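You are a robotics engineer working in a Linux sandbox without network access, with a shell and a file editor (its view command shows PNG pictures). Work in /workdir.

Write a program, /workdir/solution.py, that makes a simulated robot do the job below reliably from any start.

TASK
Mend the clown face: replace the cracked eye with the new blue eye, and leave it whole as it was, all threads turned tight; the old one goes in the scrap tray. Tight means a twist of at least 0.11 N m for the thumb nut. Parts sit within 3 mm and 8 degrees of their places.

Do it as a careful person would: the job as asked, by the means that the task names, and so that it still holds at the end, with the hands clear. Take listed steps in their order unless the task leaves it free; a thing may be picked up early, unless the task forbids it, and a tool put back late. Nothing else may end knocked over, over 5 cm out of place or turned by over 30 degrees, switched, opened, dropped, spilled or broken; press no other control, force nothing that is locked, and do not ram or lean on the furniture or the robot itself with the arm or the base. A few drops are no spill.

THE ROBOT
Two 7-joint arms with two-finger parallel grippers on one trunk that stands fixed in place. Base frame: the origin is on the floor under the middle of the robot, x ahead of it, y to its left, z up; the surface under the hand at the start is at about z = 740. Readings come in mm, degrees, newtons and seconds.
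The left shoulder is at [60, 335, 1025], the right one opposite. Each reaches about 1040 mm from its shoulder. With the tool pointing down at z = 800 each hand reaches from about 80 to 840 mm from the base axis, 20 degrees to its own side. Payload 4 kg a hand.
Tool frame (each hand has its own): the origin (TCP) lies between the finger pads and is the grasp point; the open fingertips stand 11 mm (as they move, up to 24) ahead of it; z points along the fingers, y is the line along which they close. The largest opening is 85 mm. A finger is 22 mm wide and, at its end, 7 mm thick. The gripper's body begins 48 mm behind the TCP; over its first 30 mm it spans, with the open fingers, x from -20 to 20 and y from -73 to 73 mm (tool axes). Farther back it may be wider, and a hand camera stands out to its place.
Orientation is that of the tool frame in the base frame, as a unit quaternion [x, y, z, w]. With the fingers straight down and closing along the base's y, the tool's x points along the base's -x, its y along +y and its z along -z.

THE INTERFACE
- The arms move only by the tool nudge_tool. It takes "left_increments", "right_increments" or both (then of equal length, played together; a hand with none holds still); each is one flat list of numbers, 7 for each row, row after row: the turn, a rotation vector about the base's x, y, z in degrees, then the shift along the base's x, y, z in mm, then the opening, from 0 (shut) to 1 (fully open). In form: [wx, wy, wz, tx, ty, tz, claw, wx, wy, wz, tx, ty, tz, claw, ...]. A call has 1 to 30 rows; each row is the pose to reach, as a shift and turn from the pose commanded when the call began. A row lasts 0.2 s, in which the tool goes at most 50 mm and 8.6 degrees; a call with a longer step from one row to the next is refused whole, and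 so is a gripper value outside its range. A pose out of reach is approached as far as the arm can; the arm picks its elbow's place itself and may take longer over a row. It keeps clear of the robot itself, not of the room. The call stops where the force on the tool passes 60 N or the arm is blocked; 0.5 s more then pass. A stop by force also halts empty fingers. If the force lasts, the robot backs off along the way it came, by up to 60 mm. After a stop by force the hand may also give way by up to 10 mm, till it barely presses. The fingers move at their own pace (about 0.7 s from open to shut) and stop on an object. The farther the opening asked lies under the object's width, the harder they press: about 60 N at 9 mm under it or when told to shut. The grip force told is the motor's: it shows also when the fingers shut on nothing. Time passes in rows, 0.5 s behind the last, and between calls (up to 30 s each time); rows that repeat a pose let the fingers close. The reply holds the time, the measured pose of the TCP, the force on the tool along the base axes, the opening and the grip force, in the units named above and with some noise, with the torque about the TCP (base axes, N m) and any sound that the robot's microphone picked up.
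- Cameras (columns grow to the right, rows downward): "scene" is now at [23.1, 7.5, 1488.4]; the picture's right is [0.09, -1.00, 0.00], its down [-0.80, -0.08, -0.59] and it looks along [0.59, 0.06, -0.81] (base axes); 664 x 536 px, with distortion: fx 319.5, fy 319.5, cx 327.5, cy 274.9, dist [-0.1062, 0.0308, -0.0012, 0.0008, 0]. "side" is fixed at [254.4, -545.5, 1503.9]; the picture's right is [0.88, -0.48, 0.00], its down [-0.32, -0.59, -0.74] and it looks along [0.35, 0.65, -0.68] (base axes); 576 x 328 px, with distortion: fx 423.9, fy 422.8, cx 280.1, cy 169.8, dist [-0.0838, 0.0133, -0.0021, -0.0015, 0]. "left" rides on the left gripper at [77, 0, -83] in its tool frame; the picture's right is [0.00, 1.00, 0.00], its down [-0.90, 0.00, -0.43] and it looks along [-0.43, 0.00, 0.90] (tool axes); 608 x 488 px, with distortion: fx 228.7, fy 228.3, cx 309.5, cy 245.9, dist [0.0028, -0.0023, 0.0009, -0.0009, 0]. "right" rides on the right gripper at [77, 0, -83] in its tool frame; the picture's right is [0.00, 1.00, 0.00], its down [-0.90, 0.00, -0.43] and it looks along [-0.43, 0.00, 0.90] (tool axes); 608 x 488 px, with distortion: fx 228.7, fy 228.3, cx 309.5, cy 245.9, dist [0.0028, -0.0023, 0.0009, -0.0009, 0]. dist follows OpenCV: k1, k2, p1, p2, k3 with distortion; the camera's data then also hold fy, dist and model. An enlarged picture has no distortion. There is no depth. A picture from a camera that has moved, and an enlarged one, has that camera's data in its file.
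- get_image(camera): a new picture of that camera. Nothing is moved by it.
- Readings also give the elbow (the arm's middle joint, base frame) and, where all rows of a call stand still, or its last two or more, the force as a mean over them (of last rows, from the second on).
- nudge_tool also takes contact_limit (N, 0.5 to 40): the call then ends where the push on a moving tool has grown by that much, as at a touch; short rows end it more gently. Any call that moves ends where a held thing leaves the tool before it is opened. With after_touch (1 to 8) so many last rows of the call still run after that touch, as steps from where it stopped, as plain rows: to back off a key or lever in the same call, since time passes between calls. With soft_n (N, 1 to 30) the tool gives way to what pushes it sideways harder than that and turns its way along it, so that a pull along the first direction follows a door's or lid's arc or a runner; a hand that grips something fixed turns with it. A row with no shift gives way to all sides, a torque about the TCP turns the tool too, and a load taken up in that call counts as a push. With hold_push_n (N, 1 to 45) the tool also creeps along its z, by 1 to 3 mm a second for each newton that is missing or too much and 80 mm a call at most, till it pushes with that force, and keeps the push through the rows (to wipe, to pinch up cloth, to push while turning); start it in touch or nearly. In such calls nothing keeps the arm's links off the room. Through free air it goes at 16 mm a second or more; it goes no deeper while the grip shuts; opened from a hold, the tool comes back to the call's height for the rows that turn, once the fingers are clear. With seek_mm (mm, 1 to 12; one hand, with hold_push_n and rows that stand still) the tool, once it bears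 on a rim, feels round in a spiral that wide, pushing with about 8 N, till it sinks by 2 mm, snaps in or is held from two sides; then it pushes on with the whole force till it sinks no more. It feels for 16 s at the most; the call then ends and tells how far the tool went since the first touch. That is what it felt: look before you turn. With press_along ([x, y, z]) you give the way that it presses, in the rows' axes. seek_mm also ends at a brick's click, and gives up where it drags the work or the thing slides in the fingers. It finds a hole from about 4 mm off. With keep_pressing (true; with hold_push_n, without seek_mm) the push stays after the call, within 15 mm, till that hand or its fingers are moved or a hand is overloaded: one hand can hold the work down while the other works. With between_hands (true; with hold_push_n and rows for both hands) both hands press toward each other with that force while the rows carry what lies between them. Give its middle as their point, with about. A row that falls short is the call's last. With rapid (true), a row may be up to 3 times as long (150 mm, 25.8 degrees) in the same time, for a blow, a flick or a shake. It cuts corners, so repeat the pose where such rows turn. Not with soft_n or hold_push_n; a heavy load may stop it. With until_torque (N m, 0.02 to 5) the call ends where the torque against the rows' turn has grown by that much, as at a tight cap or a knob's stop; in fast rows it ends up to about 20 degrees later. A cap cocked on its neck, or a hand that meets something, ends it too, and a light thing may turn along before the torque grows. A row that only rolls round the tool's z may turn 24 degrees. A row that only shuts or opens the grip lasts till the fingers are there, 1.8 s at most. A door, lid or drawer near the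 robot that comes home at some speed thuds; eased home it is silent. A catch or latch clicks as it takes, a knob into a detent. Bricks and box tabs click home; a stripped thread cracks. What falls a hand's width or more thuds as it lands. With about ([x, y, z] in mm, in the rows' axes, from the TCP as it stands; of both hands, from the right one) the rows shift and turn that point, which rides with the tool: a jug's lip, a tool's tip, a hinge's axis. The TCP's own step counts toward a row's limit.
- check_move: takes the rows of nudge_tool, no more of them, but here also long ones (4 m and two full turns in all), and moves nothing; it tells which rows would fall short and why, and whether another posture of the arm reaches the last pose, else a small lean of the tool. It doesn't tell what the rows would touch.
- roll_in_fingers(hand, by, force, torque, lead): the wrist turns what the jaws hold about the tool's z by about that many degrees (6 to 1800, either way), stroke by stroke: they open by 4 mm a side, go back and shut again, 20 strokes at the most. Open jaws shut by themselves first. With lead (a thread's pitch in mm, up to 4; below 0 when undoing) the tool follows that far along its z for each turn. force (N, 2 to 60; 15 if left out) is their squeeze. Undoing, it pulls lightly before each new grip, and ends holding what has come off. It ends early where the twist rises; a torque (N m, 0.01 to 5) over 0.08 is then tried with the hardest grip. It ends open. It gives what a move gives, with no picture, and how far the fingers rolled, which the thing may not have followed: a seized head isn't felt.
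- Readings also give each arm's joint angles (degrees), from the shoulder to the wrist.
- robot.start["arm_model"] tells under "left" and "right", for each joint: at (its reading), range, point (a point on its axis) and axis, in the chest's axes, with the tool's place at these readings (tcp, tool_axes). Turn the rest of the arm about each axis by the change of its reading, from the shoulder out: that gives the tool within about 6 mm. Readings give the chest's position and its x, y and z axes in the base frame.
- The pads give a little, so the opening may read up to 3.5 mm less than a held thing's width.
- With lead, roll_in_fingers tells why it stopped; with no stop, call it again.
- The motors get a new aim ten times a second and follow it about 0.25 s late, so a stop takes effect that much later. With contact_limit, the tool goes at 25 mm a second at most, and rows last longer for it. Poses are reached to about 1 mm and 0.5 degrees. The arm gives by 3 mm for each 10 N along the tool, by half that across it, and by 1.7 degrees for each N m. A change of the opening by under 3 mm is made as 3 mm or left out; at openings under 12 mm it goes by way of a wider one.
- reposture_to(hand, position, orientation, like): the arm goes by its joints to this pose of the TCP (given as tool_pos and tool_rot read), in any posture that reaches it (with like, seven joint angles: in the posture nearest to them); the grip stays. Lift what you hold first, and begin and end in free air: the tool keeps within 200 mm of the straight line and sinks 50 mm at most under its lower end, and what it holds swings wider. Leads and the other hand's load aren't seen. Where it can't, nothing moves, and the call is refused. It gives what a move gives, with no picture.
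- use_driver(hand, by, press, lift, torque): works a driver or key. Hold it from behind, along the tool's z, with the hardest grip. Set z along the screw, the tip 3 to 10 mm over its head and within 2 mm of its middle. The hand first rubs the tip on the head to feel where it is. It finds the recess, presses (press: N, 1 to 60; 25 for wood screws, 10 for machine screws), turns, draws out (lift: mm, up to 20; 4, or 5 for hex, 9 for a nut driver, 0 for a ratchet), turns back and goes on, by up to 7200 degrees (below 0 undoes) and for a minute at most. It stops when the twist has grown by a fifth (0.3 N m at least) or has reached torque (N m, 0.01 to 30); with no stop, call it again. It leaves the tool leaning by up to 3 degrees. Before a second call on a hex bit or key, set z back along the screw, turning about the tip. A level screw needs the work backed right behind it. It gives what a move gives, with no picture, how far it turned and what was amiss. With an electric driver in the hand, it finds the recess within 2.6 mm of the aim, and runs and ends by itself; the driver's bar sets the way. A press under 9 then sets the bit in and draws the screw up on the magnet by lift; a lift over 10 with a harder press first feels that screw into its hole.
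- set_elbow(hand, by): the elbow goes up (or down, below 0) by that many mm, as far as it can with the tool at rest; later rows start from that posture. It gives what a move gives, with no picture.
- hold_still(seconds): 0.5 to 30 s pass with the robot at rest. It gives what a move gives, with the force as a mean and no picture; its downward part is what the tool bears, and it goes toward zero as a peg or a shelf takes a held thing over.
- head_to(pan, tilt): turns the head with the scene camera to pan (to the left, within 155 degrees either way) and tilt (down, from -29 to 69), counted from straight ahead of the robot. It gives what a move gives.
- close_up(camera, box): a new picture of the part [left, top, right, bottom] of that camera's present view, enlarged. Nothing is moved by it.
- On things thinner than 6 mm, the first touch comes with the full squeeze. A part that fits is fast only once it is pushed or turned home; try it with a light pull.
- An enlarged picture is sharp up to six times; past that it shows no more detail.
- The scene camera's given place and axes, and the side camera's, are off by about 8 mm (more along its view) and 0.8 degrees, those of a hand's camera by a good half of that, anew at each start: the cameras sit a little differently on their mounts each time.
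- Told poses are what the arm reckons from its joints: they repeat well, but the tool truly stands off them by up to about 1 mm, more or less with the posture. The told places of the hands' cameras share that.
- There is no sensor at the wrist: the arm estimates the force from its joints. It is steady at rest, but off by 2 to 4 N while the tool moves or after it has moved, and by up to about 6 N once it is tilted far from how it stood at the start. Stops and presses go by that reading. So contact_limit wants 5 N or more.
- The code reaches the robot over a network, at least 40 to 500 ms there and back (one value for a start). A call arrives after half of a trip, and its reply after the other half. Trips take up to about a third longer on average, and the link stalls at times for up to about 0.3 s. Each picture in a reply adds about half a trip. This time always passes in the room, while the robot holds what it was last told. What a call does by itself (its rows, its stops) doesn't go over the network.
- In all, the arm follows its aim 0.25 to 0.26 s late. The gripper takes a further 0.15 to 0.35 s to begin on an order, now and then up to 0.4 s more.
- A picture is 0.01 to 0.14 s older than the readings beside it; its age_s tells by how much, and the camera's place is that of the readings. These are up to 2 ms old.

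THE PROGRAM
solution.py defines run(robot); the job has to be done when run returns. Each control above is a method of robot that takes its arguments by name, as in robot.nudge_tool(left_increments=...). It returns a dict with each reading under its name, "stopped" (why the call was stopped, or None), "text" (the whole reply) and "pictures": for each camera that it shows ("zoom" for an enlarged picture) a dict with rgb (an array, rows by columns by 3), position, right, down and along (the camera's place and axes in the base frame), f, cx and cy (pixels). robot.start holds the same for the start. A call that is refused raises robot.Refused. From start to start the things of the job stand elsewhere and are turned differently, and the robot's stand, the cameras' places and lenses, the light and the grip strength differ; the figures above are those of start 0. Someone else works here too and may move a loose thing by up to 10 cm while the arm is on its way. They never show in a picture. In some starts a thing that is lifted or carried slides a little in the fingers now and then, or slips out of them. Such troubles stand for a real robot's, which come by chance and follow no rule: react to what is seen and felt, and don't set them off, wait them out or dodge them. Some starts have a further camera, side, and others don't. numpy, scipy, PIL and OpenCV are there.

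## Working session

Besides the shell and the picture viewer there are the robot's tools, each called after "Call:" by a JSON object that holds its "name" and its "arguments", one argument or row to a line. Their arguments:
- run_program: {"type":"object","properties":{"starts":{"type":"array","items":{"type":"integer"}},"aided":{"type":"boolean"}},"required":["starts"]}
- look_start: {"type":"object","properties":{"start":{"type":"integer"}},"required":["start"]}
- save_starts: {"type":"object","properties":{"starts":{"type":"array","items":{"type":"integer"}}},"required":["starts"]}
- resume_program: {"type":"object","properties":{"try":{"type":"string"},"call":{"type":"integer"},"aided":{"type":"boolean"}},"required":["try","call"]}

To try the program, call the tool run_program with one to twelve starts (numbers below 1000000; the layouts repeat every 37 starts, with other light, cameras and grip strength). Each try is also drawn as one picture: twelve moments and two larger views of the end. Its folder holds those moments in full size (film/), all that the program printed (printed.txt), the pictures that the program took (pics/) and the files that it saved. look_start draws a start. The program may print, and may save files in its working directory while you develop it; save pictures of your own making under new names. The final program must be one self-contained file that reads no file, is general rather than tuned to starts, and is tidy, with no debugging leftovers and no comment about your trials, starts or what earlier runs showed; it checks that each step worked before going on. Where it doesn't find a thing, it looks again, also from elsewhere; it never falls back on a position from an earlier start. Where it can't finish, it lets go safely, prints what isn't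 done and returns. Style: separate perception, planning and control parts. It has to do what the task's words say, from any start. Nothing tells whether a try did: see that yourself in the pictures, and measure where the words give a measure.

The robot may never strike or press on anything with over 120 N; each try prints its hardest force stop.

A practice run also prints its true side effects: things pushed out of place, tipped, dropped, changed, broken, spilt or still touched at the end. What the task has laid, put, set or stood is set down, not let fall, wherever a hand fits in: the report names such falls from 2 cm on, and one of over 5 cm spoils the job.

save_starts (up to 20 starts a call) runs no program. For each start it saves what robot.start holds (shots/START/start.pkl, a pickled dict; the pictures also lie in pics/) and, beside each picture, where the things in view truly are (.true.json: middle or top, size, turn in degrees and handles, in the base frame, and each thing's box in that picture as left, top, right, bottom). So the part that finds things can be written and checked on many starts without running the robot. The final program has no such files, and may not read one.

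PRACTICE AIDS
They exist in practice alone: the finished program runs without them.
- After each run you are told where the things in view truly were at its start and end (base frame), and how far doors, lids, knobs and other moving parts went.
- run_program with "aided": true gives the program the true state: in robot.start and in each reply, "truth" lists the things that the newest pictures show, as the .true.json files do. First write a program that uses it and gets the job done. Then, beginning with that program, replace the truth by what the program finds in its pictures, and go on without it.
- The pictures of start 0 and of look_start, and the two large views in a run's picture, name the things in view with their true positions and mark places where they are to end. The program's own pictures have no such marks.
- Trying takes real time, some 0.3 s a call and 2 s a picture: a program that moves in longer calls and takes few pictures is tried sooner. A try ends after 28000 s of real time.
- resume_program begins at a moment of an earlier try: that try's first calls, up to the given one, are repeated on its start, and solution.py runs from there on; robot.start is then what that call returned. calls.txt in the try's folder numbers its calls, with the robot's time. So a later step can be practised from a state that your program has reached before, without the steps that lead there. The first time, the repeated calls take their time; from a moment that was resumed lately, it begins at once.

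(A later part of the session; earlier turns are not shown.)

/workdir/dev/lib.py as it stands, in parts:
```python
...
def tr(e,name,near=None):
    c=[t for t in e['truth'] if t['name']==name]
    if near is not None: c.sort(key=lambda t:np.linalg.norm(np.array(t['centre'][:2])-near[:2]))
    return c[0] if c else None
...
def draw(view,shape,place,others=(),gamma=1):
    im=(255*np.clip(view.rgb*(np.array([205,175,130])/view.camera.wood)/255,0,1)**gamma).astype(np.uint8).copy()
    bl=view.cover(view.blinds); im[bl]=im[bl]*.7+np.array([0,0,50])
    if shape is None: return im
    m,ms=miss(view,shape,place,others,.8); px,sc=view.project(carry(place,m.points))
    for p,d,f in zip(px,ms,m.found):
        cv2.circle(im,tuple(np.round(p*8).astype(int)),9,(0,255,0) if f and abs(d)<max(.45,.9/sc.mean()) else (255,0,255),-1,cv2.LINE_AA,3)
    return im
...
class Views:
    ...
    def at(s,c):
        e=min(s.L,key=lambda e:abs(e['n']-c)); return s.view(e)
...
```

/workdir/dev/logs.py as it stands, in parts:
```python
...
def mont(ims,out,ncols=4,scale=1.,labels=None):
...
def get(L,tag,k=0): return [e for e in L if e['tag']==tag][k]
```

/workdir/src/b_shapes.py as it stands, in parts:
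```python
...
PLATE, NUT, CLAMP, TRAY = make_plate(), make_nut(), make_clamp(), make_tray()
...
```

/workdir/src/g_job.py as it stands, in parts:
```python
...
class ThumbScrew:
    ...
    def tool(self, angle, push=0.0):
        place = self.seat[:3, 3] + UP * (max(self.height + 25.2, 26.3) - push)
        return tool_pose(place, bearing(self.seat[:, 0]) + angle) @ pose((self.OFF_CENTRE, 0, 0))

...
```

```bash
cd /workdir && f(){ cut -c1-200 runs/$1/out.txt | grep -v "touch \[" | grep -v feel_toward | grep -v measure | awk -v a=$2 -v b=$3 '{t=substr($0,2,4)+0; if(t>=a&&t<=b)print}'; }; echo ==7; f 022_start7 355 430; echo ==12; f 022_start12 238 430
```

```text
==7
[ 360 c185]   = refine eye clamp Fit(1.00 P[ 568.8 -105.6  740.4] h0.2 t0.0) err[0.2 0.4 0.9] yaw-90.0 tilt0
[ 363 c187]   = refine eye clamp Fit(0.99 P[ 568.4 -105.6  740.4] h0.2 t0.0) err[-0.2  0.5  0.9] yaw-90.0 tilt0
[ 365 c189]   = take_hold eye clamp Hold(0.95 pinch[ 0.55  0.21 16.56] swing0.0) err[-0.1  0.3 -0.1] yaw-89.0 tilt0
[ 365 c189]  put Seat
[ 365 c190]   = first_in_reach  Plan(0.92 P[637.1  34.9 819.4][-0. -0.  0.]) 
[ 368 c191]     > nudge_tool stopped in row 3 (left hand): the held thing left the tool [571.2, -105.9, 852.3] F [0.2, 0.6, -1.7] Tz 0.0 o 0.0 g 29.2 yaw 0.1
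[ 368 c191]   !! SETBACK the part slipped out of the fingers
[ 368 c191] recover 
[ 371 c193] bring eye clamp Seat
[ 371 c193]  search eye clamp
[ 373 c195]   examine eye clamp [ 522.51 -103.58  748.38]
[ 378 c199]    = recognise eye clamp Fit(0.98 P[ 501.2 -105.5  740.4] h6.8 t0.0) err[0.5 0.5 0.9] yaw-83.0 tilt0
[ 378 c199]   = examine  True 
[ 378 c200]  = first_in_reach  Plan(0.98 P[636.5  35.1 819.6][ 0. -0.  0.]) 
[ 378 c200]  take eye clamp P[ 2.   0.  26.2][ 0. -0.  0.]
[ 387 c203]   = refine eye clamp Fit(1.00 P[ 500.9 -105.6  740.4] h6.8 t0.0) err[0.2 0.4 0.9] yaw-83.0 tilt0
[ 390 c205]   = refine eye clamp Fit(1.00 P[ 500.7 -105.7  740.4] h6.8 t0.0) err[0.  0.4 0.9] yaw-83.0 tilt0
[ 393 c207]   = take_hold eye clamp Hold(0.96 pinch[ 0.19  0.07 16.79] swing-0.0) err[-0.  -0.5 -0.1] yaw-84.0 tilt0
[ 393 c207]  put Seat
[ 393 c208]   = first_in_reach  Plan(0.31 P[636.7  35.  819.7][0. 0. 0.]) 
[ 398 c211]   = check_hold  Hold(0.96 pinch[ 0.19  0.07 16.79] swing-0.0) err[-0.4 -0.1  0.5] yaw-90.0 tilt0 same
[ 406 c214]   = lower  -0.16 
[ 409 c217]   = refine eye clamp Fit(0.88 P[634.6  35.7 793.4] h-2.8 t0.0) err[ 0.   0.9 -0.1] yaw-93.0 tilt0
[ 409 c217] fit_nut 
[ 409 c217]  bring thumb nut Parking
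[ 409 c217]  bring thumb nut Seat
[ 409 c218]   = first_in_reach  Plan(0.01 P[634.5  35.2 835.5][ 0. -0.  0.]) 
[ 409 c218]   take thumb nut P[ 0.   0.  26.4][ 0. -0.  0.]
[ 414 c221]    = refine thumb nut Fit(0.86 P[655.6 155.7 740.4] h0.2 t0.0) err[0.7 0.7 0.6] yaw158.0 tilt0
[ 417 c223]    = refine thumb nut Fit(0.92 P[655.4 155.4 740.4] h0.2 t0.0) err[0.5 0.4 0.6] yaw158.0 tilt0
[ 419 c225]    = take_hold thumb nut Hold(0.99 pinch[ 0.27  0.05 17.03] swing0.2) err[ 0.5 -0.2 -0.4] yaw158.0 tilt0
[ 419 c225]   put Seat
[ 419 c226]    = first_in_reach  Plan(0.02 P[634.8  35.2 835.7][ 0. -0. -0.]) 
[ 425 c230]    = check_hold  Hold(0.99 pinch[ 0.27  0.05 17.03] swing0.2) err[-0.1 -0.1  0.5] yaw158.0 tilt0 same
[ 430 c232]    = lower  -0.50 
==12
[ 238 c122]   = refine eye clamp Fit(0.92 P[633.8  85.1 793.2] h-0.0 t0.0) err[-0.8  0.1 -0.3] yaw-90.0 tilt0
[ 240 c124]   = take_hold eye clamp Hold(0.93 pinch[ 0.   -0.05 16.83] swing6.1) err[-0.8 -0.1 -0.3] yaw-90.0 tilt0
[ 243 c125]  put Parking
[ 243 c126]   = first_in_reach  Plan(-1.09 P[541.2 214.8 766.4][ 0. -6. -0.]) 
[ 245 c128]     > nudge_tool stopped in row 5 (left hand): the held thing left the tool [568.5, 177.7, 856.8] F [-0.1, 0.3, -0.4] Tz -0.14 o 0.0 g 34.1 yaw 0.4
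[ 245 c128]   !! SETBACK the part slipped out of the fingers
[ 245 c128] recover 
[ 248 c130] bring eye clamp Parking
[ 248 c130]  search eye clamp
[ 250 c132]   examine eye clamp [619.94 270.16 748.19]
[ 255 c136]    = recognise eye clamp Fit(0.98 P[645.7 274.2 740.2] h-173.5 t0.0) err[-0.6 -0.8  0.7] yaw97.0 tilt0
[ 255 c136]   = examine  True 
[ 255 c136] bring cracked eye Scrap
[ 255 c137]  = first_in_reach  Plan(1.01 P[620.4 -55.8 783.9][-4. -0.  0.]) 
[ 255 c137]  take cracked eye P[ 0.   0.  39.7][60. -0.  0.]
[ 263 c139]   = refine cracked eye Fit(0.88 P[664.1  66.5 787.5] h0.2 t0.0) err[ 0.1 -0.5  0.5] yaw-90.0 tilt0
[ 266 c141]   = refine cracked eye Fit(0.81 P[664.   66.4 787.5] h0.2 t0.0) err[ 0.  -0.6  0.5] yaw-90.0 tilt0
[ 268 c143]   = take_hold cracked eye Hold(0.88 pinch[ 0.26 -0.06 16.01] swing0.0) err[-0.4 -0.4  0.5] yaw-90.0 tilt0
[ 270 c144]  look_at scrap tray
[ 273 c147]   = refine scrap tray Fit(0.93 P[620.8 -55.6 740.2] h-113.4 t0.0) err[-0.2 -0.6  0.2] yaw-114.0 tilt0
[ 273 c147]  put Scrap
[ 273 c148]   = first_in_reach  Plan(0.06 P[621.1 -55.5 783.9][-4. -0. -0.]) 
[ 276 c150]   = check_hold  Hold(0.88 pinch[ 0.26 -0.06 16.01] swing0.0) err[-0.4  0.2  0.1] yaw-153.0 tilt0 same
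[ 281 c152]   = lower  0.20 
[ 284 c155]   = refine cracked eye Fit(0.75 P[621.4 -55.8 744.2] h-63.4 t0.0) err[-0.6  0.2  0.2] yaw-153.0 tilt0
[ 284 c155] bring new eye Seat
[ 284 c156]  = first_in_reach  Plan(1.37 P[663.1  65.8 827.2][60.  4.  0.]) 
[ 284 c156]  take new eye P[-1.1  0.  39.7][0. 4. 0.]
[ 288 c158]   = refine new eye Fit(0.97 P[749.5 123.7 740.2] h0.0 t0.0) err[-0.5 -0.3  0.2] yaw-104.0 tilt0
[ 291 c160]   = refine new eye Fit(0.84 P[749.3 123.7 740.2] h0.0 t0.0) err[-0.7 -0.3  0.2] yaw-104.0 tilt0
[ 292 c162]   = take_hold new eye Hold(0.88 pinch[-0.15 -0.06 15.91] swing-3.8) err[-0.7 -0.3  0.2] yaw-104.0 tilt0
[ 292 c162]  put Seat
[ 292 c163]   = first_in_reach  Plan(1.17 P[663.   65.7 827.1][60.  4. -0.]) 
[ 298 c167]   = check_hold  Hold(0.88 pinch[-0.15 -0.06 15.91] swing-3.8) err[ 0.  -0.6  0.2] yaw-44.0 tilt0 same
[ 302 c169]   = lower  -0.55 
[ 305 c172]   = refine new eye Fit(0.95 P[664.   66.4 787.5] h60.2 t0.0) err[ 0.  -0.6  0.5] yaw-44.0 tilt0
[ 305 c173] = refine good eye Fit(0.96 P[664.1 102.5 787.5] h0.2 t0.0) err[ 0.1 -0.5  0.5] yaw-90.0 tilt0
[ 305 c173] bring good eye Seat
[ 305 c173] bring eye clamp Seat
[ 305 c174]  = first_in_reach  Plan(2.97 P[636.   84.7 819.4][180.  -0.   0.]) 
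[ 305 c174]  take eye clamp P[ 2.   0.  26.2][180.  -0.   0.]
[ 310 c177]   = refine eye clamp Fit(1.00 P[645.7 274.2 740.2] h-173.4 t0.0) err[-0.6 -0.8  0.7] yaw97.0 tilt0
[ 313 c179]   = refine eye clamp Fit(1.00 P[646.  274.2 740.2] h-173.4 t0.0) err[-0.3 -0.7  0.7] yaw97.0 tilt0
[ 315 c181]   = take_hold eye clamp Hold(1.00 pinch[-0.39 -0.04 17.17] swing0.2) err[-0.4 -0.6 -0.3] yaw97.0 tilt0
[ 315 c181]  put Seat
[ 315 c182]   = first_in_reach  Plan(2.33 P[636.3  84.7 819.9][180.  -0.   0.]) 
[ 324 c186]   = check_hold  Hold(0.63 pinch[ 1.   -0.17 14.83] swing-3.2) err[ 1.9 -0.7  4. ] yaw-87.0 tilt2
[ 324 c187]   = first_in_reach  Plan(3.08 P[635.8  84.5 817.6][180.   3.   0.]) 
[ 333 c191]   = lower  1.55 
[ 336 c194]   = refine eye clamp Fit(0.86 P[633.5  84.3 793.2] h1.9 t0.0) err[-0.1 -0.1 -0.3] yaw-88.0 tilt0
[ 336 c194] fit_nut 
[ 336 c194]  bring thumb nut Parking
[ 336 c194]  bring thumb nut Seat
[ 336 c195]   = first_in_reach  Plan(0.01 P[634.   84.8 835.4][ 0. -0.  0.]) 
[ 336 c195]   take thumb nut P[ 0.   0.  26.4][ 0. -0.  0.]
[ 345 c199]    = refine thumb nut Fit(0.89 P[655.1 204.1 740.2] h0.2 t0.0) err[0.2 0.1 0.4] yaw-24.0 tilt0
[ 348 c201]    = refine thumb nut Fit(0.92 P[655.3 204.1 740.2] h0.2 t0.0) err[0.4 0.1 0.4] yaw-24.0 tilt0
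[ 350 c203]    = take_hold thumb nut Hold(0.97 pinch[-0.05 -0.06 17.4 ] swing-0.1) err[ 0.4 -0.1 -0.6] yaw-23.0 tilt0
[ 350 c203]   put Seat
[ 350 c204]    = first_in_reach  Plan(0.03 P[633.9  85.  835.9][ 0.  0. -0.]) 
[ 352 c205]      > nudge_tool stopped in row 3 (left hand): the held thing left the tool [654.8, 203.9, 856.6] F [0.0, -0.3, 0.9] Tz -0.02 o 0.0 g 33.9 yaw 0.2
[ 352 c205]    !! SETBACK the part slipped out of the fingers
[ 352 c205] recover 
[ 354 c207] fit_nut 
[ 354 c207]  bring thumb nut Parking
[ 354 c207]   search thumb nut
[ 356 c209]    examine thumb nut [630.96 264.38 746.19]
[ 361 c213]     = recognise thumb nut Fit(0.73 P[635.1 262.7 749.9] h148.3 t90.0) err[-0.4 -0.6  0.8] yaw58.0 tilt90
[ 361 c213]    = examine  True 
[ 361 c213]  bring thumb nut Seat
[ 361 c213]   = first_in_reach  None 
[ 361 c214]   = first_in_reach  Plan(9.70 P[638.  204.7 765.6][ 0. 10.  0.]) 
[ 361 c214]   take thumb nut P[-15.8   0.   16.8][180. -80.   0.]
[ 368 c217]    = refine thumb nut Fit(0.90 P[634.9 262.9 749.9] h148.2 t90.0) err[-0.6 -0.3  0.8] yaw58.0 tilt90
[ 371 c219]    = refine thumb nut Fit(0.91 P[634.6 263.1 749.9] h148.6 t90.0) err[-0.8 -0.2  0.8] yaw58.0 tilt90
[ 372 c221]    = take_hold thumb nut Hold(0.91 pinch[-3.67 -0.07 16.9 ] swing80.1) err[-1.   0.6  0.8] yaw58.0 tilt90
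[ 372 c221]   put Parking
[ 372 c222]    = first_in_reach  Plan(8.85 P[638.8 204.8 765.9][-0. 10.  0.]) 
[ 377 c226]    = check_hold  Hold(0.91 pinch[-3.67 -0.07 16.9 ] swing80.1) err[-1.  -0.1  0.3] yaw90.0 tilt90 same
[ 381 c228]    = lower  -0.21 
[ 384 c231]    = refine thumb nut Fit(0.88 P[655.6 204.7 749.9] h-178.8 t90.0) err[-0.6 -0.4  0.8] yaw90.0 tilt90
[ 384 c232]   = first_in_reach  Plan(7.93 P[619.4  93.2 830.5][150. -60.   0.]) 
[ 384 c232]   take thumb nut P[-16.9   0.   21.5][180. -60.   0.]
[ 389 c236]    = refine thumb nut Fit(0.84 P[654.6 204.8 749.9] h180.0 t90.0) err[-1.7 -0.2  0.8] yaw90.0 tilt90
[ 392 c239]    = refine thumb nut Fit(0.80 P[654.1 204.7 749.9] h-179.8 t90.0) err[-2.2 -0.3  0.8] yaw90.0 tilt90
[ 394 c241]    = take_hold thumb nut Hold(0.77 pinch[-1.1  -0.05 20.2 ] swing60.1) err[-2.3 -0.1  0.8] yaw90.0 tilt90
[ 394 c241]   put Seat
[ 394 c242]    = first_in_reach  Plan(4.68 P[619.2  93.2 829.5][150. -60.  -0.]) 
[ 404 c246]    = check_hold  Hold(0.77 pinch[-1.1  -0.05 20.2 ] swing60.1) err[-1.2  0.4  2.7] yaw-142.0 tilt0 same
[ 408 c248]    = lower  6.39 
[ 414 c249]      > nudge_tool the left tool went since the first touch: [-0.7, 0.5, -4.5] | stopped in row 2 (left hand): it sank and bears again, or is held from two sides [618.2, 94.2, 831.6] F [-2.
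[ 416 c251]    = lower  1.99 
[ 419 c254]    = refine thumb nut Fit(0.92 P[633.5  85.4 809. ] h-29.8 t0.0) err[-0.4  0.3  1.2] yaw-142.0 tilt0
[ 419 c254]  run_down 
```

```bash
cd /workdir && cat dev/logs.py | head -40; cat > /tmp/a.py <<'E'
exec(open('/workdir/dev/lib.py').read())
V=Views('022_start13')
ims=[]
for c in (123,124,204,206,223,226,266,267,271,273,279,373):
    v=V.at(c); print(c,v.e['n'],v.rgb.shape,tr(v.e,'thumb nut'))
    ims.append(cv2.resize(draw(v,None,None),(400,320)))
im=np.vstack([np.hstack(ims[i:i+4]) for i in (0,4,8)])
cv2.imwrite('/workdir/m0.png',im[...,::-1])
E
python3 /tmp/a.py
```

```text
import pickle,numpy as np,cv2,sys
def log(n):
    import glob
    return pickle.load(open(glob.glob(f'/workdir/runs/{n}/log.pkl')[0],'rb'))
def mont(ims,out,ncols=4,scale=1.,labels=None):
    h=int(max(i.shape[0] for i in ims)*scale);w=int(max(i.shape[1] for i in ims)*scale)
    n=len(ims);nr=(n+ncols-1)//ncols
    M=np.zeros((nr*h,ncols*w,3),np.uint8)
    for k,i in enumerate(ims):
        if i.ndim==2: i=np.dstack([i]*3)
        if i.dtype!=np.uint8: i=np.clip(i,0,255).astype(np.uint8)
        i=cv2.resize(i,None,fx=scale,fy=scale,interpolation=cv2.INTER_AREA if scale<1 else cv2.INTER_LINEAR)[:h,:w].copy()
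        if labels: cv2.putText(i,str(labels[k]),(4,14),0,.45,(0,0,0),3);cv2.putText(i,str(labels[k]),(4,14),0,.45,(255,255,0),1)
        M[k//ncols*h:k//ncols*h+i.shape[0],k%ncols*w:k%ncols*w+i.shape[1]]=i
    cv2.imwrite(out,M[:,:,::-1])
ALL=['015_start1','015_start2','015_start8','015_start18','017_start3','017_start4','017_start6','017_start7','017_start9','017_start12','017_start13','017_start16']
def get(L,tag,k=0): return [e for e in L if e['tag']==tag][k]
123 122 (486, 608, 3) {'name': 'thumb nut', 'centre': [630.0, 37.0, 749.0], 'size': [19.0, 19.0, 11.0], 'yaw': 32.0, 'tilt': 90, 'foot_top_z': [736.0, 761.0]}
124 124 (486, 608, 3) {'name': 'thumb nut', 'centre': [630.0, 37.0, 749.0], 'size': [19.0, 19.0, 11.0], 'yaw': 32.0, 'tilt': 90, 'foot_top_z': [736.0, 761.0]}
204 204 (486, 608, 3) {'name': 'thumb nut', 'centre': [630.0, 37.0, 749.0], 'size': [19.0, 19.0, 11.0], 'yaw': 32.0, 'tilt': 90, 'foot_top_z': [736.0, 761.0]}
206 206 (486, 608, 3) {'name': 'thumb nut', 'centre': [630.0, 37.0, 749.0], 'size': [19.0, 19.0, 11.0], 'yaw': 32.0, 'tilt': 90, 'foot_top_z': [736.0, 761.0]}
223 223 (486, 608, 3) {'name': 'thumb nut', 'centre': [652.0, 5.0, 749.0], 'size': [19.0, 19.0, 11.0], 'yaw': 88.0, 'tilt': 90, 'foot_top_z': [736.0, 761.0]}
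226 226 (486, 608, 3) {'name': 'thumb nut', 'centre': [652.0, 5.0, 749.0], 'size': [19.0, 19.0, 11.0], 'yaw': 88.0, 'tilt': 90, 'foot_top_z': [736.0, 761.0]}
266 265 (486, 608, 3) {'name': 'thumb nut', 'centre': [500.0, -149.0, 745.0], 'size': [19.0, 19.0, 11.0], 'yaw': -164.0, 'tilt': 180, 'foot_top_z': [740.0, 751.0]}
267 267 (486, 608, 3) {'name': 'thumb nut', 'centre': [500.0, -149.0, 745.0], 'size': [19.0, 19.0, 11.0], 'yaw': -164.0, 'tilt': 180, 'foot_top_z': [740.0, 751.0]}
271 271 (486, 608, 3) {'name': 'thumb nut', 'centre': [500.0, -149.0, 745.0], 'size': [19.0, 19.0, 11.0], 'yaw': -164.0, 'tilt': 180, 'foot_top_z': [740.0, 751.0]}
273 273 (486, 608, 3) {'name': 'thumb nut', 'centre': [500.0, -149.0, 745.0], 'size': [19.0, 19.0, 11.0], 'yaw': -164.0, 'tilt': 180, 'foot_top_z': [740.0, 751.0]}
279 279 (486, 608, 3) {'name': 'thumb nut', 'centre': [635.0, -115.0, 833.0], 'size': [19.0, 19.0, 11.0], 'yaw': -156.0, 'tilt': 180, 'foot_top_z': [827.0, 838.0]}
373 373 (486, 608, 3) {'name': 'thumb nut', 'centre': [686.0, 64.0, 745.0], 'size': [19.0, 19.0, 11.0], 'yaw': 114.0, 'tilt': 0, 'foot_top_z': [740.0, 751.0]}
```

View /workdir/m0.png

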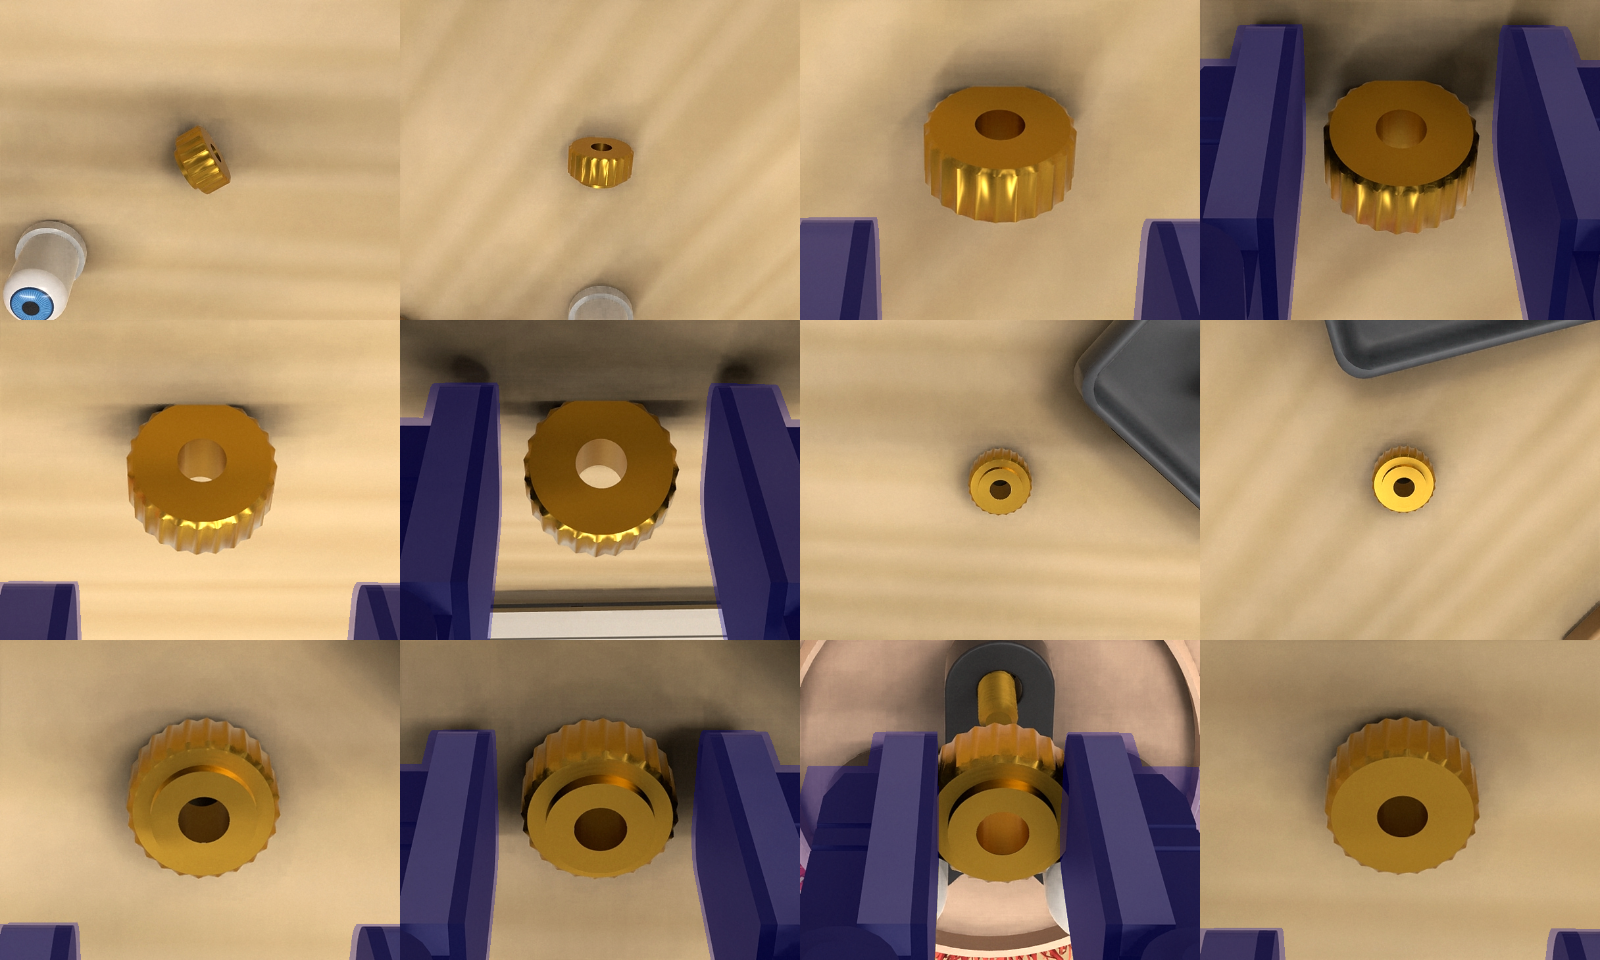

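```bash
cd /workdir && cat > /tmp/a.py <<'E'
exec(open('/workdir/dev/lib.py').read())
for s in (3,7,12,14):
    V=Views(f'022_start{s}'); last={}
    H=V.L[-1]['head']; print('== start',s,H[:3,3])
    for e in V.L:
        for t in e['truth']:
            if 'centre' not in t or t['name'] not in('blue eye','eye clamp'): continue
            c=np.array(t['centre'])
            if np.linalg.norm((c-H[:3,3])[:2])>40 or c[2]>H[2,3]+16: continue
            k=t['name']+('+' if c[1]>H[1,3] else '-') if t['name']=='blue eye' else t['name']
            val=(t['centre'],t['yaw'],t['tilt'])
            if last.get(k)!=val: print(round(e['t']),e['n'],k,val)
            last[k]=val
E
python3 /tmp/a.py
```

```text
== start 3 [654.28 -14.43 792.  ]
7 5 blue eye+ ([664.0, 3.0, 804.0], -90.0, 0)
31 25 eye clamp ([652.0, -15.0, 798.0], -90.0, 0)
85 62 eye clamp ([651.0, -15.0, 798.0], -90.0, 0)
108 70 eye clamp ([652.0, -15.0, 798.0], -90.0, 0)
326 173 blue eye- ([665.0, -33.0, 804.0], -142.0, 0)
358 197 blue eye+ ([665.0, 2.0, 804.0], -79.0, 0)
358 197 blue eye- ([664.0, -33.0, 804.0], -146.0, 0)
358 197 eye clamp ([652.0, -15.0, 798.0], -92.0, 0)
== start 7 [655.19  35.14 792.68]
8 5 blue eye+ ([664.0, 53.0, 804.0], -90.0, 0)
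35 25 eye clamp ([652.0, 35.0, 798.0], -90.0, 0)
353 180 blue eye- ([664.0, 16.0, 804.0], -77.0, 0)
409 217 blue eye+ ([665.0, 52.0, 804.0], -79.0, 0)
409 217 blue eye- ([663.0, 16.0, 804.0], -79.0, 0)
409 217 eye clamp ([652.0, 34.0, 798.0], -93.0, 0)
== start 12 [654.79  84.76 792.49]
7 5 blue eye+ ([664.0, 103.0, 804.0], -90.0, 0)
29 25 eye clamp ([652.0, 85.0, 798.0], -90.0, 0)
305 172 blue eye- ([664.0, 67.0, 804.0], -44.0, 0)
336 194 blue eye+ ([663.0, 104.0, 804.0], -101.0, 0)
336 194 blue eye- ([664.0, 68.0, 804.0], -38.0, 0)
336 194 eye clamp ([651.0, 85.0, 798.0], -88.0, 0)
== start 14 [605.25  84.87 792.64]
7 5 blue eye+ ([614.0, 103.0, 804.0], -90.0, 0)
30 25 eye clamp ([601.0, 85.0, 798.0], -90.0, 0)
268 130 eye clamp ([602.0, 85.0, 798.0], -90.0, 0)
335 180 blue eye- ([614.0, 67.0, 804.0], -148.0, 0)
364 201 eye clamp ([602.0, 84.0, 798.0], -90.0, 0)
```

```bash
cd /workdir && f(){ cut -c1-220 runs/$1/out.txt | awk -v a=$2 -v b=$3 '{t=substr($0,2,4)+0; if(t>=a&&t<=b)print}'; }; echo ==7; f 022_start7 393 409; echo ==14; f 022_start14 340 366; echo ==3;  f 022_start3 341 358; echo ==12; f 022_start12 324 336; cat > /tmp/a.py <<'E'
exec(open('/workdir/dev/lib.py').read())
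ims=[]
for s,cs in ((7,(207,211,217)),(14,(189,193,201)),(3,(182,186,197)),(12,(181,186,194))):
  V=Views(f'022_start{s}')
  for c in cs:
    v=V.at(c); print(s,c,v.e['n'],tr(v.e,'eye clamp'))
    pl=v.tool@v.hold.place if v.hold else v.bench.places[CLAMP]
    ims.append(cv2.resize(draw(v,CLAMP.shape,pl),(500,400)))
mont(ims,'/workdir/m0.png',3)
E
python3 /tmp/a.py
```

```text
==7
[ 393 c207]   = take_hold eye clamp Hold(0.96 pinch[ 0.19  0.07 16.79] swing-0.0) err[-0.  -0.5 -0.1] yaw-84.0 tilt0
[ 393 c207]  put Seat
[ 393 c208]   = first_in_reach  Plan(0.31 P[636.7  35.  819.7][0. 0. 0.]) 
[ 398 c211]   = check_hold  Hold(0.96 pinch[ 0.19  0.07 16.79] swing-0.0) err[-0.4 -0.1  0.5] yaw-90.0 tilt0 same
[ 402 c212]       > nudge_tool stopped in row 17 (left hand): touch [636.4, 36.0, 824.5] F [0.4, 0.4, -1.6] Tz 0.06 o 18.1 g 40.6 yaw 0.7
[ 404 c213]       > nudge_tool stopped in row 5 (left hand): touch [636.4, 35.7, 819.5] F [1.7, 1.4, -0.8] Tz 0.04 o 18.1 g 40.7 yaw 0.6
[ 406 c214]       > nudge_tool stopped in row 3 (left hand): touch [636.4, 35.7, 819.5] F [1.1, 2.6, -0.2] Tz 0.2 o 18.1 g 40.7 yaw 0.6
[ 406 c214]    = feel_toward  7.84 
[ 406 c214]   = lower  -0.16 
[ 409 c217]   = refine eye clamp Fit(0.88 P[634.6  35.7 793.4] h-2.8 t0.0) err[ 0.   0.9 -0.1] yaw-93.0 tilt0
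[ 409 c217] fit_nut 
[ 409 c217]  bring thumb nut Parking
[ 409 c217]  bring thumb nut Seat
[ 409 c218]   = first_in_reach  Plan(0.01 P[634.5  35.2 835.5][ 0. -0.  0.]) 
[ 409 c218]   take thumb nut P[ 0.   0.  26.4][ 0. -0.  0.]
==14
[ 343 c186]   = feel_toward  0.08 
[ 343 c187]   = refine eye clamp Fit(0.99 P[487.5 -45.  740.3] h0.1 t0.0) err[-0.1  0.   0.8] yaw-90.0 tilt0
[ 345 c189]   = take_hold eye clamp Hold(0.98 pinch[ 0.65 -0.03 16.51] swing-0.1) err[-0.  -0.  -0.2] yaw-90.0 tilt0
[ 345 c189]  put Seat
[ 345 c190]   = first_in_reach  Plan(0.92 P[587.2  84.5 819.3][ 0.  0. -0.]) 
[ 349 c193]   = check_hold  Hold(0.98 pinch[ 0.65 -0.03 16.51] swing-0.1) err[ 0.4 -0.7  0.8] yaw-90.0 tilt0 same
[ 352 c194]       > nudge_tool stopped in row 11 (left hand): touch [587.3, 84.3, 837.8] F [1.3, 1.0, 1.4] Tz 0.07 o 18.0 g 39.5 yaw 0.2
[ 354 c195]       > nudge_tool stopped in row 3 (left hand): touch [587.3, 84.3, 837.9] F [1.2, 0.7, 1.2] Tz 0.05 o 18.0 g 39.9 yaw 0.2
[ 354 c195]    = feel_toward  26.55 
[ 354 c195]   = lower  18.55 
[ 358 c196]     > nudge_tool the left tool went since the first touch: [0.0, -0.1, -18.6] | stopped in row 2 (left hand): it sank and bears again, or is held from two sides [587.2, 84.4, 819.5] F [0.2, -1.2, 1.9] Tz 0.05
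[ 359 c197]       > nudge_tool stopped in row 3 (left hand): touch [587.2, 84.4, 819.5] F [-0.3, -1.2, 1.3] Tz 0.02 o 18.0 g 40.3 yaw -0.2
[ 361 c198]       > nudge_tool stopped in row 3 (left hand): touch [587.2, 84.4, 819.5] F [0.1, -1.3, 0.6] Tz 0.02 o 18.0 g 39.7 yaw -0.2
[ 361 c198]    = feel_toward  8.15 
[ 361 c198]   = lower  0.15 
[ 364 c201]   = refine eye clamp Fit(0.92 P[585.   84.2 793.3] h-0.2 t0.0) err[ 0.4  0.1 -0.2] yaw-90.0 tilt0
[ 364 c201] fit_nut 
[ 364 c201]  bring thumb nut Parking
[ 364 c201]  bring thumb nut Seat
[ 364 c202]   = first_in_reach  Plan(0.01 P[584.6  84.5 835.5][ 0. -0.  0.]) 
[ 364 c202]   take thumb nut P[ 0.   0.  26.4][ 0. -0.  0.]
==3
[ 341 c186]   = check_hold  Hold(0.71 pinch[ 0.02  0.06 15.9 ] swing-4.8) err[-0.7  2.4 -0.4] yaw-97.0 tilt3
[ 341 c187]   = first_in_reach  Plan(1.15 P[634.4 -14.6 818. ][0. 5. 0.]) 
[ 346 c189]       > nudge_tool stopped in row 7 (right hand): touch [634.4, -14.4, 844.6] F [1.5, 0.2, -1.3] Tz -0.06 o 17.6 g 33.9 yaw 0.1
[ 348 c190]       > nudge_tool stopped in row 7 (right hand): touch [633.9, -14.1, 833.4] F [0.0, -0.8, -0.9] Tz -0.01 o 17.6 g 33.9 yaw 0.1
[ 349 c191]       > nudge_tool stopped in row 3 (right hand): touch [634.0, -14.0, 833.4] F [0.1, -0.4, -0.7] Tz -0.01 o 17.6 g 33.9 yaw 0.1
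[ 349 c191]    = feel_toward  23.35 
[ 349 c191]   = lower  15.35 
[ 353 c192]     > nudge_tool the right tool went since the first touch: [-0.5, 0.0, -13.5] | stopped in row 2 (right hand): it sank and bears again, or is held from two sides [633.4, -14.2, 819.4] F [0.4, 0.8, 0.1] Tz 0.
[ 354 c193]       > nudge_tool stopped in row 3 (right hand): touch [633.4, -14.1, 819.4] F [0.4, 0.6, -0.6] Tz 0.02 o 17.9 g 33.9 yaw 2.6
[ 355 c194]       > nudge_tool stopped in row 3 (right hand): touch [633.4, -14.1, 819.4] F [0.3, 0.4, -0.5] Tz 0.02 o 17.9 g 33.5 yaw 2.6
[ 355 c194]    = feel_toward  9.36 
[ 355 c194]   = lower  1.36 
[ 358 c197]   = refine eye clamp Fit(0.90 P[633.7 -13.8 792.7] h-1.5 t0.0) err[-0.9  0.8 -0.8] yaw-92.0 tilt0
[ 358 c197] fit_nut 
[ 358 c197]  bring thumb nut Parking
[ 358 c197]  bring thumb nut Seat
[ 358 c198]   = first_in_reach  Plan(8.08 P[617.7 -14.7 831.2][ 0. 55.  0.]) 
[ 358 c198]   take thumb nut P[-16.    0.   22.7][-0. 55.  0.]
==12
[ 324 c186]   = check_hold  Hold(0.63 pinch[ 1.   -0.17 14.83] swing-3.2) err[ 1.9 -0.7  4. ] yaw-87.0 tilt2
[ 324 c187]   = first_in_reach  Plan(3.08 P[635.8  84.5 817.6][180.   3.   0.]) 
[ 330 c189]       > nudge_tool stopped in row 15 (left hand): touch [636.9, 84.7, 827.3] F [1.9, 1.2, -0.7] Tz -0.18 o 18.0 g 42.1 yaw -180.3
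[ 332 c190]       > nudge_tool stopped in row 7 (left hand): touch [636.9, 84.2, 819.1] F [2.6, 1.0, 0.5] Tz -0.02 o 18.0 g 42.0 yaw -180.5
[ 333 c191]       > nudge_tool stopped in row 3 (left hand): touch [636.9, 84.2, 819.1] F [2.7, 1.1, 0.4] Tz 0.0 o 18.0 g 41.9 yaw -180.3
[ 333 c191]    = feel_toward  9.55 
[ 333 c191]   = lower  1.55 
[ 336 c194]   = refine eye clamp Fit(0.86 P[633.5  84.3 793.2] h1.9 t0.0) err[-0.1 -0.1 -0.3] yaw-88.0 tilt0
[ 336 c194] fit_nut 
[ 336 c194]  bring thumb nut Parking
[ 336 c194]  bring thumb nut Seat
[ 336 c195]   = first_in_reach  Plan(0.01 P[634.   84.8 835.4][ 0. -0.  0.]) 
[ 336 c195]   take thumb nut P[ 0.   0.  26.4][ 0. -0.  0.]
7 207 207 {'name': 'eye clamp', 'centre': [518.0, -103.0, 745.0], 'size': [64.0, 53.0, 9.0], 'yaw': -84.0, 'tilt': 0, 'foot_top_z': [740.0, 749.0]}
7 211 211 {'name': 'eye clamp', 'centre': [652.0, 35.0, 837.0], 'size': [64.0, 53.0, 9.0], 'yaw': -90.0, 'tilt': 0, 'foot_top_z': [832.0, 842.0]}
7 217 217 {'name': 'eye clamp', 'centre': [652.0, 34.0, 798.0], 'size': [64.0, 53.0, 9.0], 'yaw': -93.0, 'tilt': 0, 'foot_top_z': [793.0, 802.0]}
14 189 189 {'name': 'eye clamp', 'centre': [505.0, -45.0, 745.0], 'size': [64.0, 53.0, 9.0], 'yaw': -90.0, 'tilt': 0, 'foot_top_z': [740.0, 749.0]}
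14 193 193 {'name': 'eye clamp', 'centre': [602.0, 85.0, 837.0], 'size': [64.0, 53.0, 9.0], 'yaw': -90.0, 'tilt': 0, 'foot_top_z': [833.0, 842.0]}
14 201 201 {'name': 'eye clamp', 'centre': [602.0, 84.0, 798.0], 'size': [64.0, 53.0, 9.0], 'yaw': -90.0, 'tilt': 0, 'foot_top_z': [793.0, 802.0]}
3 182 182 {'name': 'eye clamp', 'centre': [525.0, -185.0, 745.0], 'size': [64.0, 53.0, 9.0], 'yaw': -90.0, 'tilt': 0, 'foot_top_z': [740.0, 749.0]}
3 186 186 {'name': 'eye clamp', 'centre': [651.0, -17.0, 837.0], 'size': [64.0, 53.0, 9.0], 'yaw': -97.0, 'tilt': 3, 'foot_top_z': [831.0, 843.0]}
3 197 197 {'name': 'eye clamp', 'centre': [652.0, -15.0, 798.0], 'size': [64.0, 53.0, 9.0], 'yaw': -92.0, 'tilt': 0, 'foot_top_z': [793.0, 802.0]}
12 181 181 {'name': 'eye clamp', 'centre': [629.0, 273.0, 745.0], 'size': [64.0, 53.0, 9.0], 'yaw': 97.0, 'tilt': 0, 'foot_top_z': [740.0, 749.0]}
12 186 186 {'name': 'eye clamp', 'centre': [651.0, 85.0, 837.0], 'size': [64.0, 53.0, 9.0], 'yaw': -87.0, 'tilt': 2, 'foot_top_z': [832.0, 843.0]}
12 194 194 {'name': 'eye clamp', 'centre': [651.0, 85.0, 798.0], 'size': [64.0, 53.0, 9.0], 'yaw': -88.0, 'tilt': 0, 'foot_top_z': [793.0, 802.0]}
```

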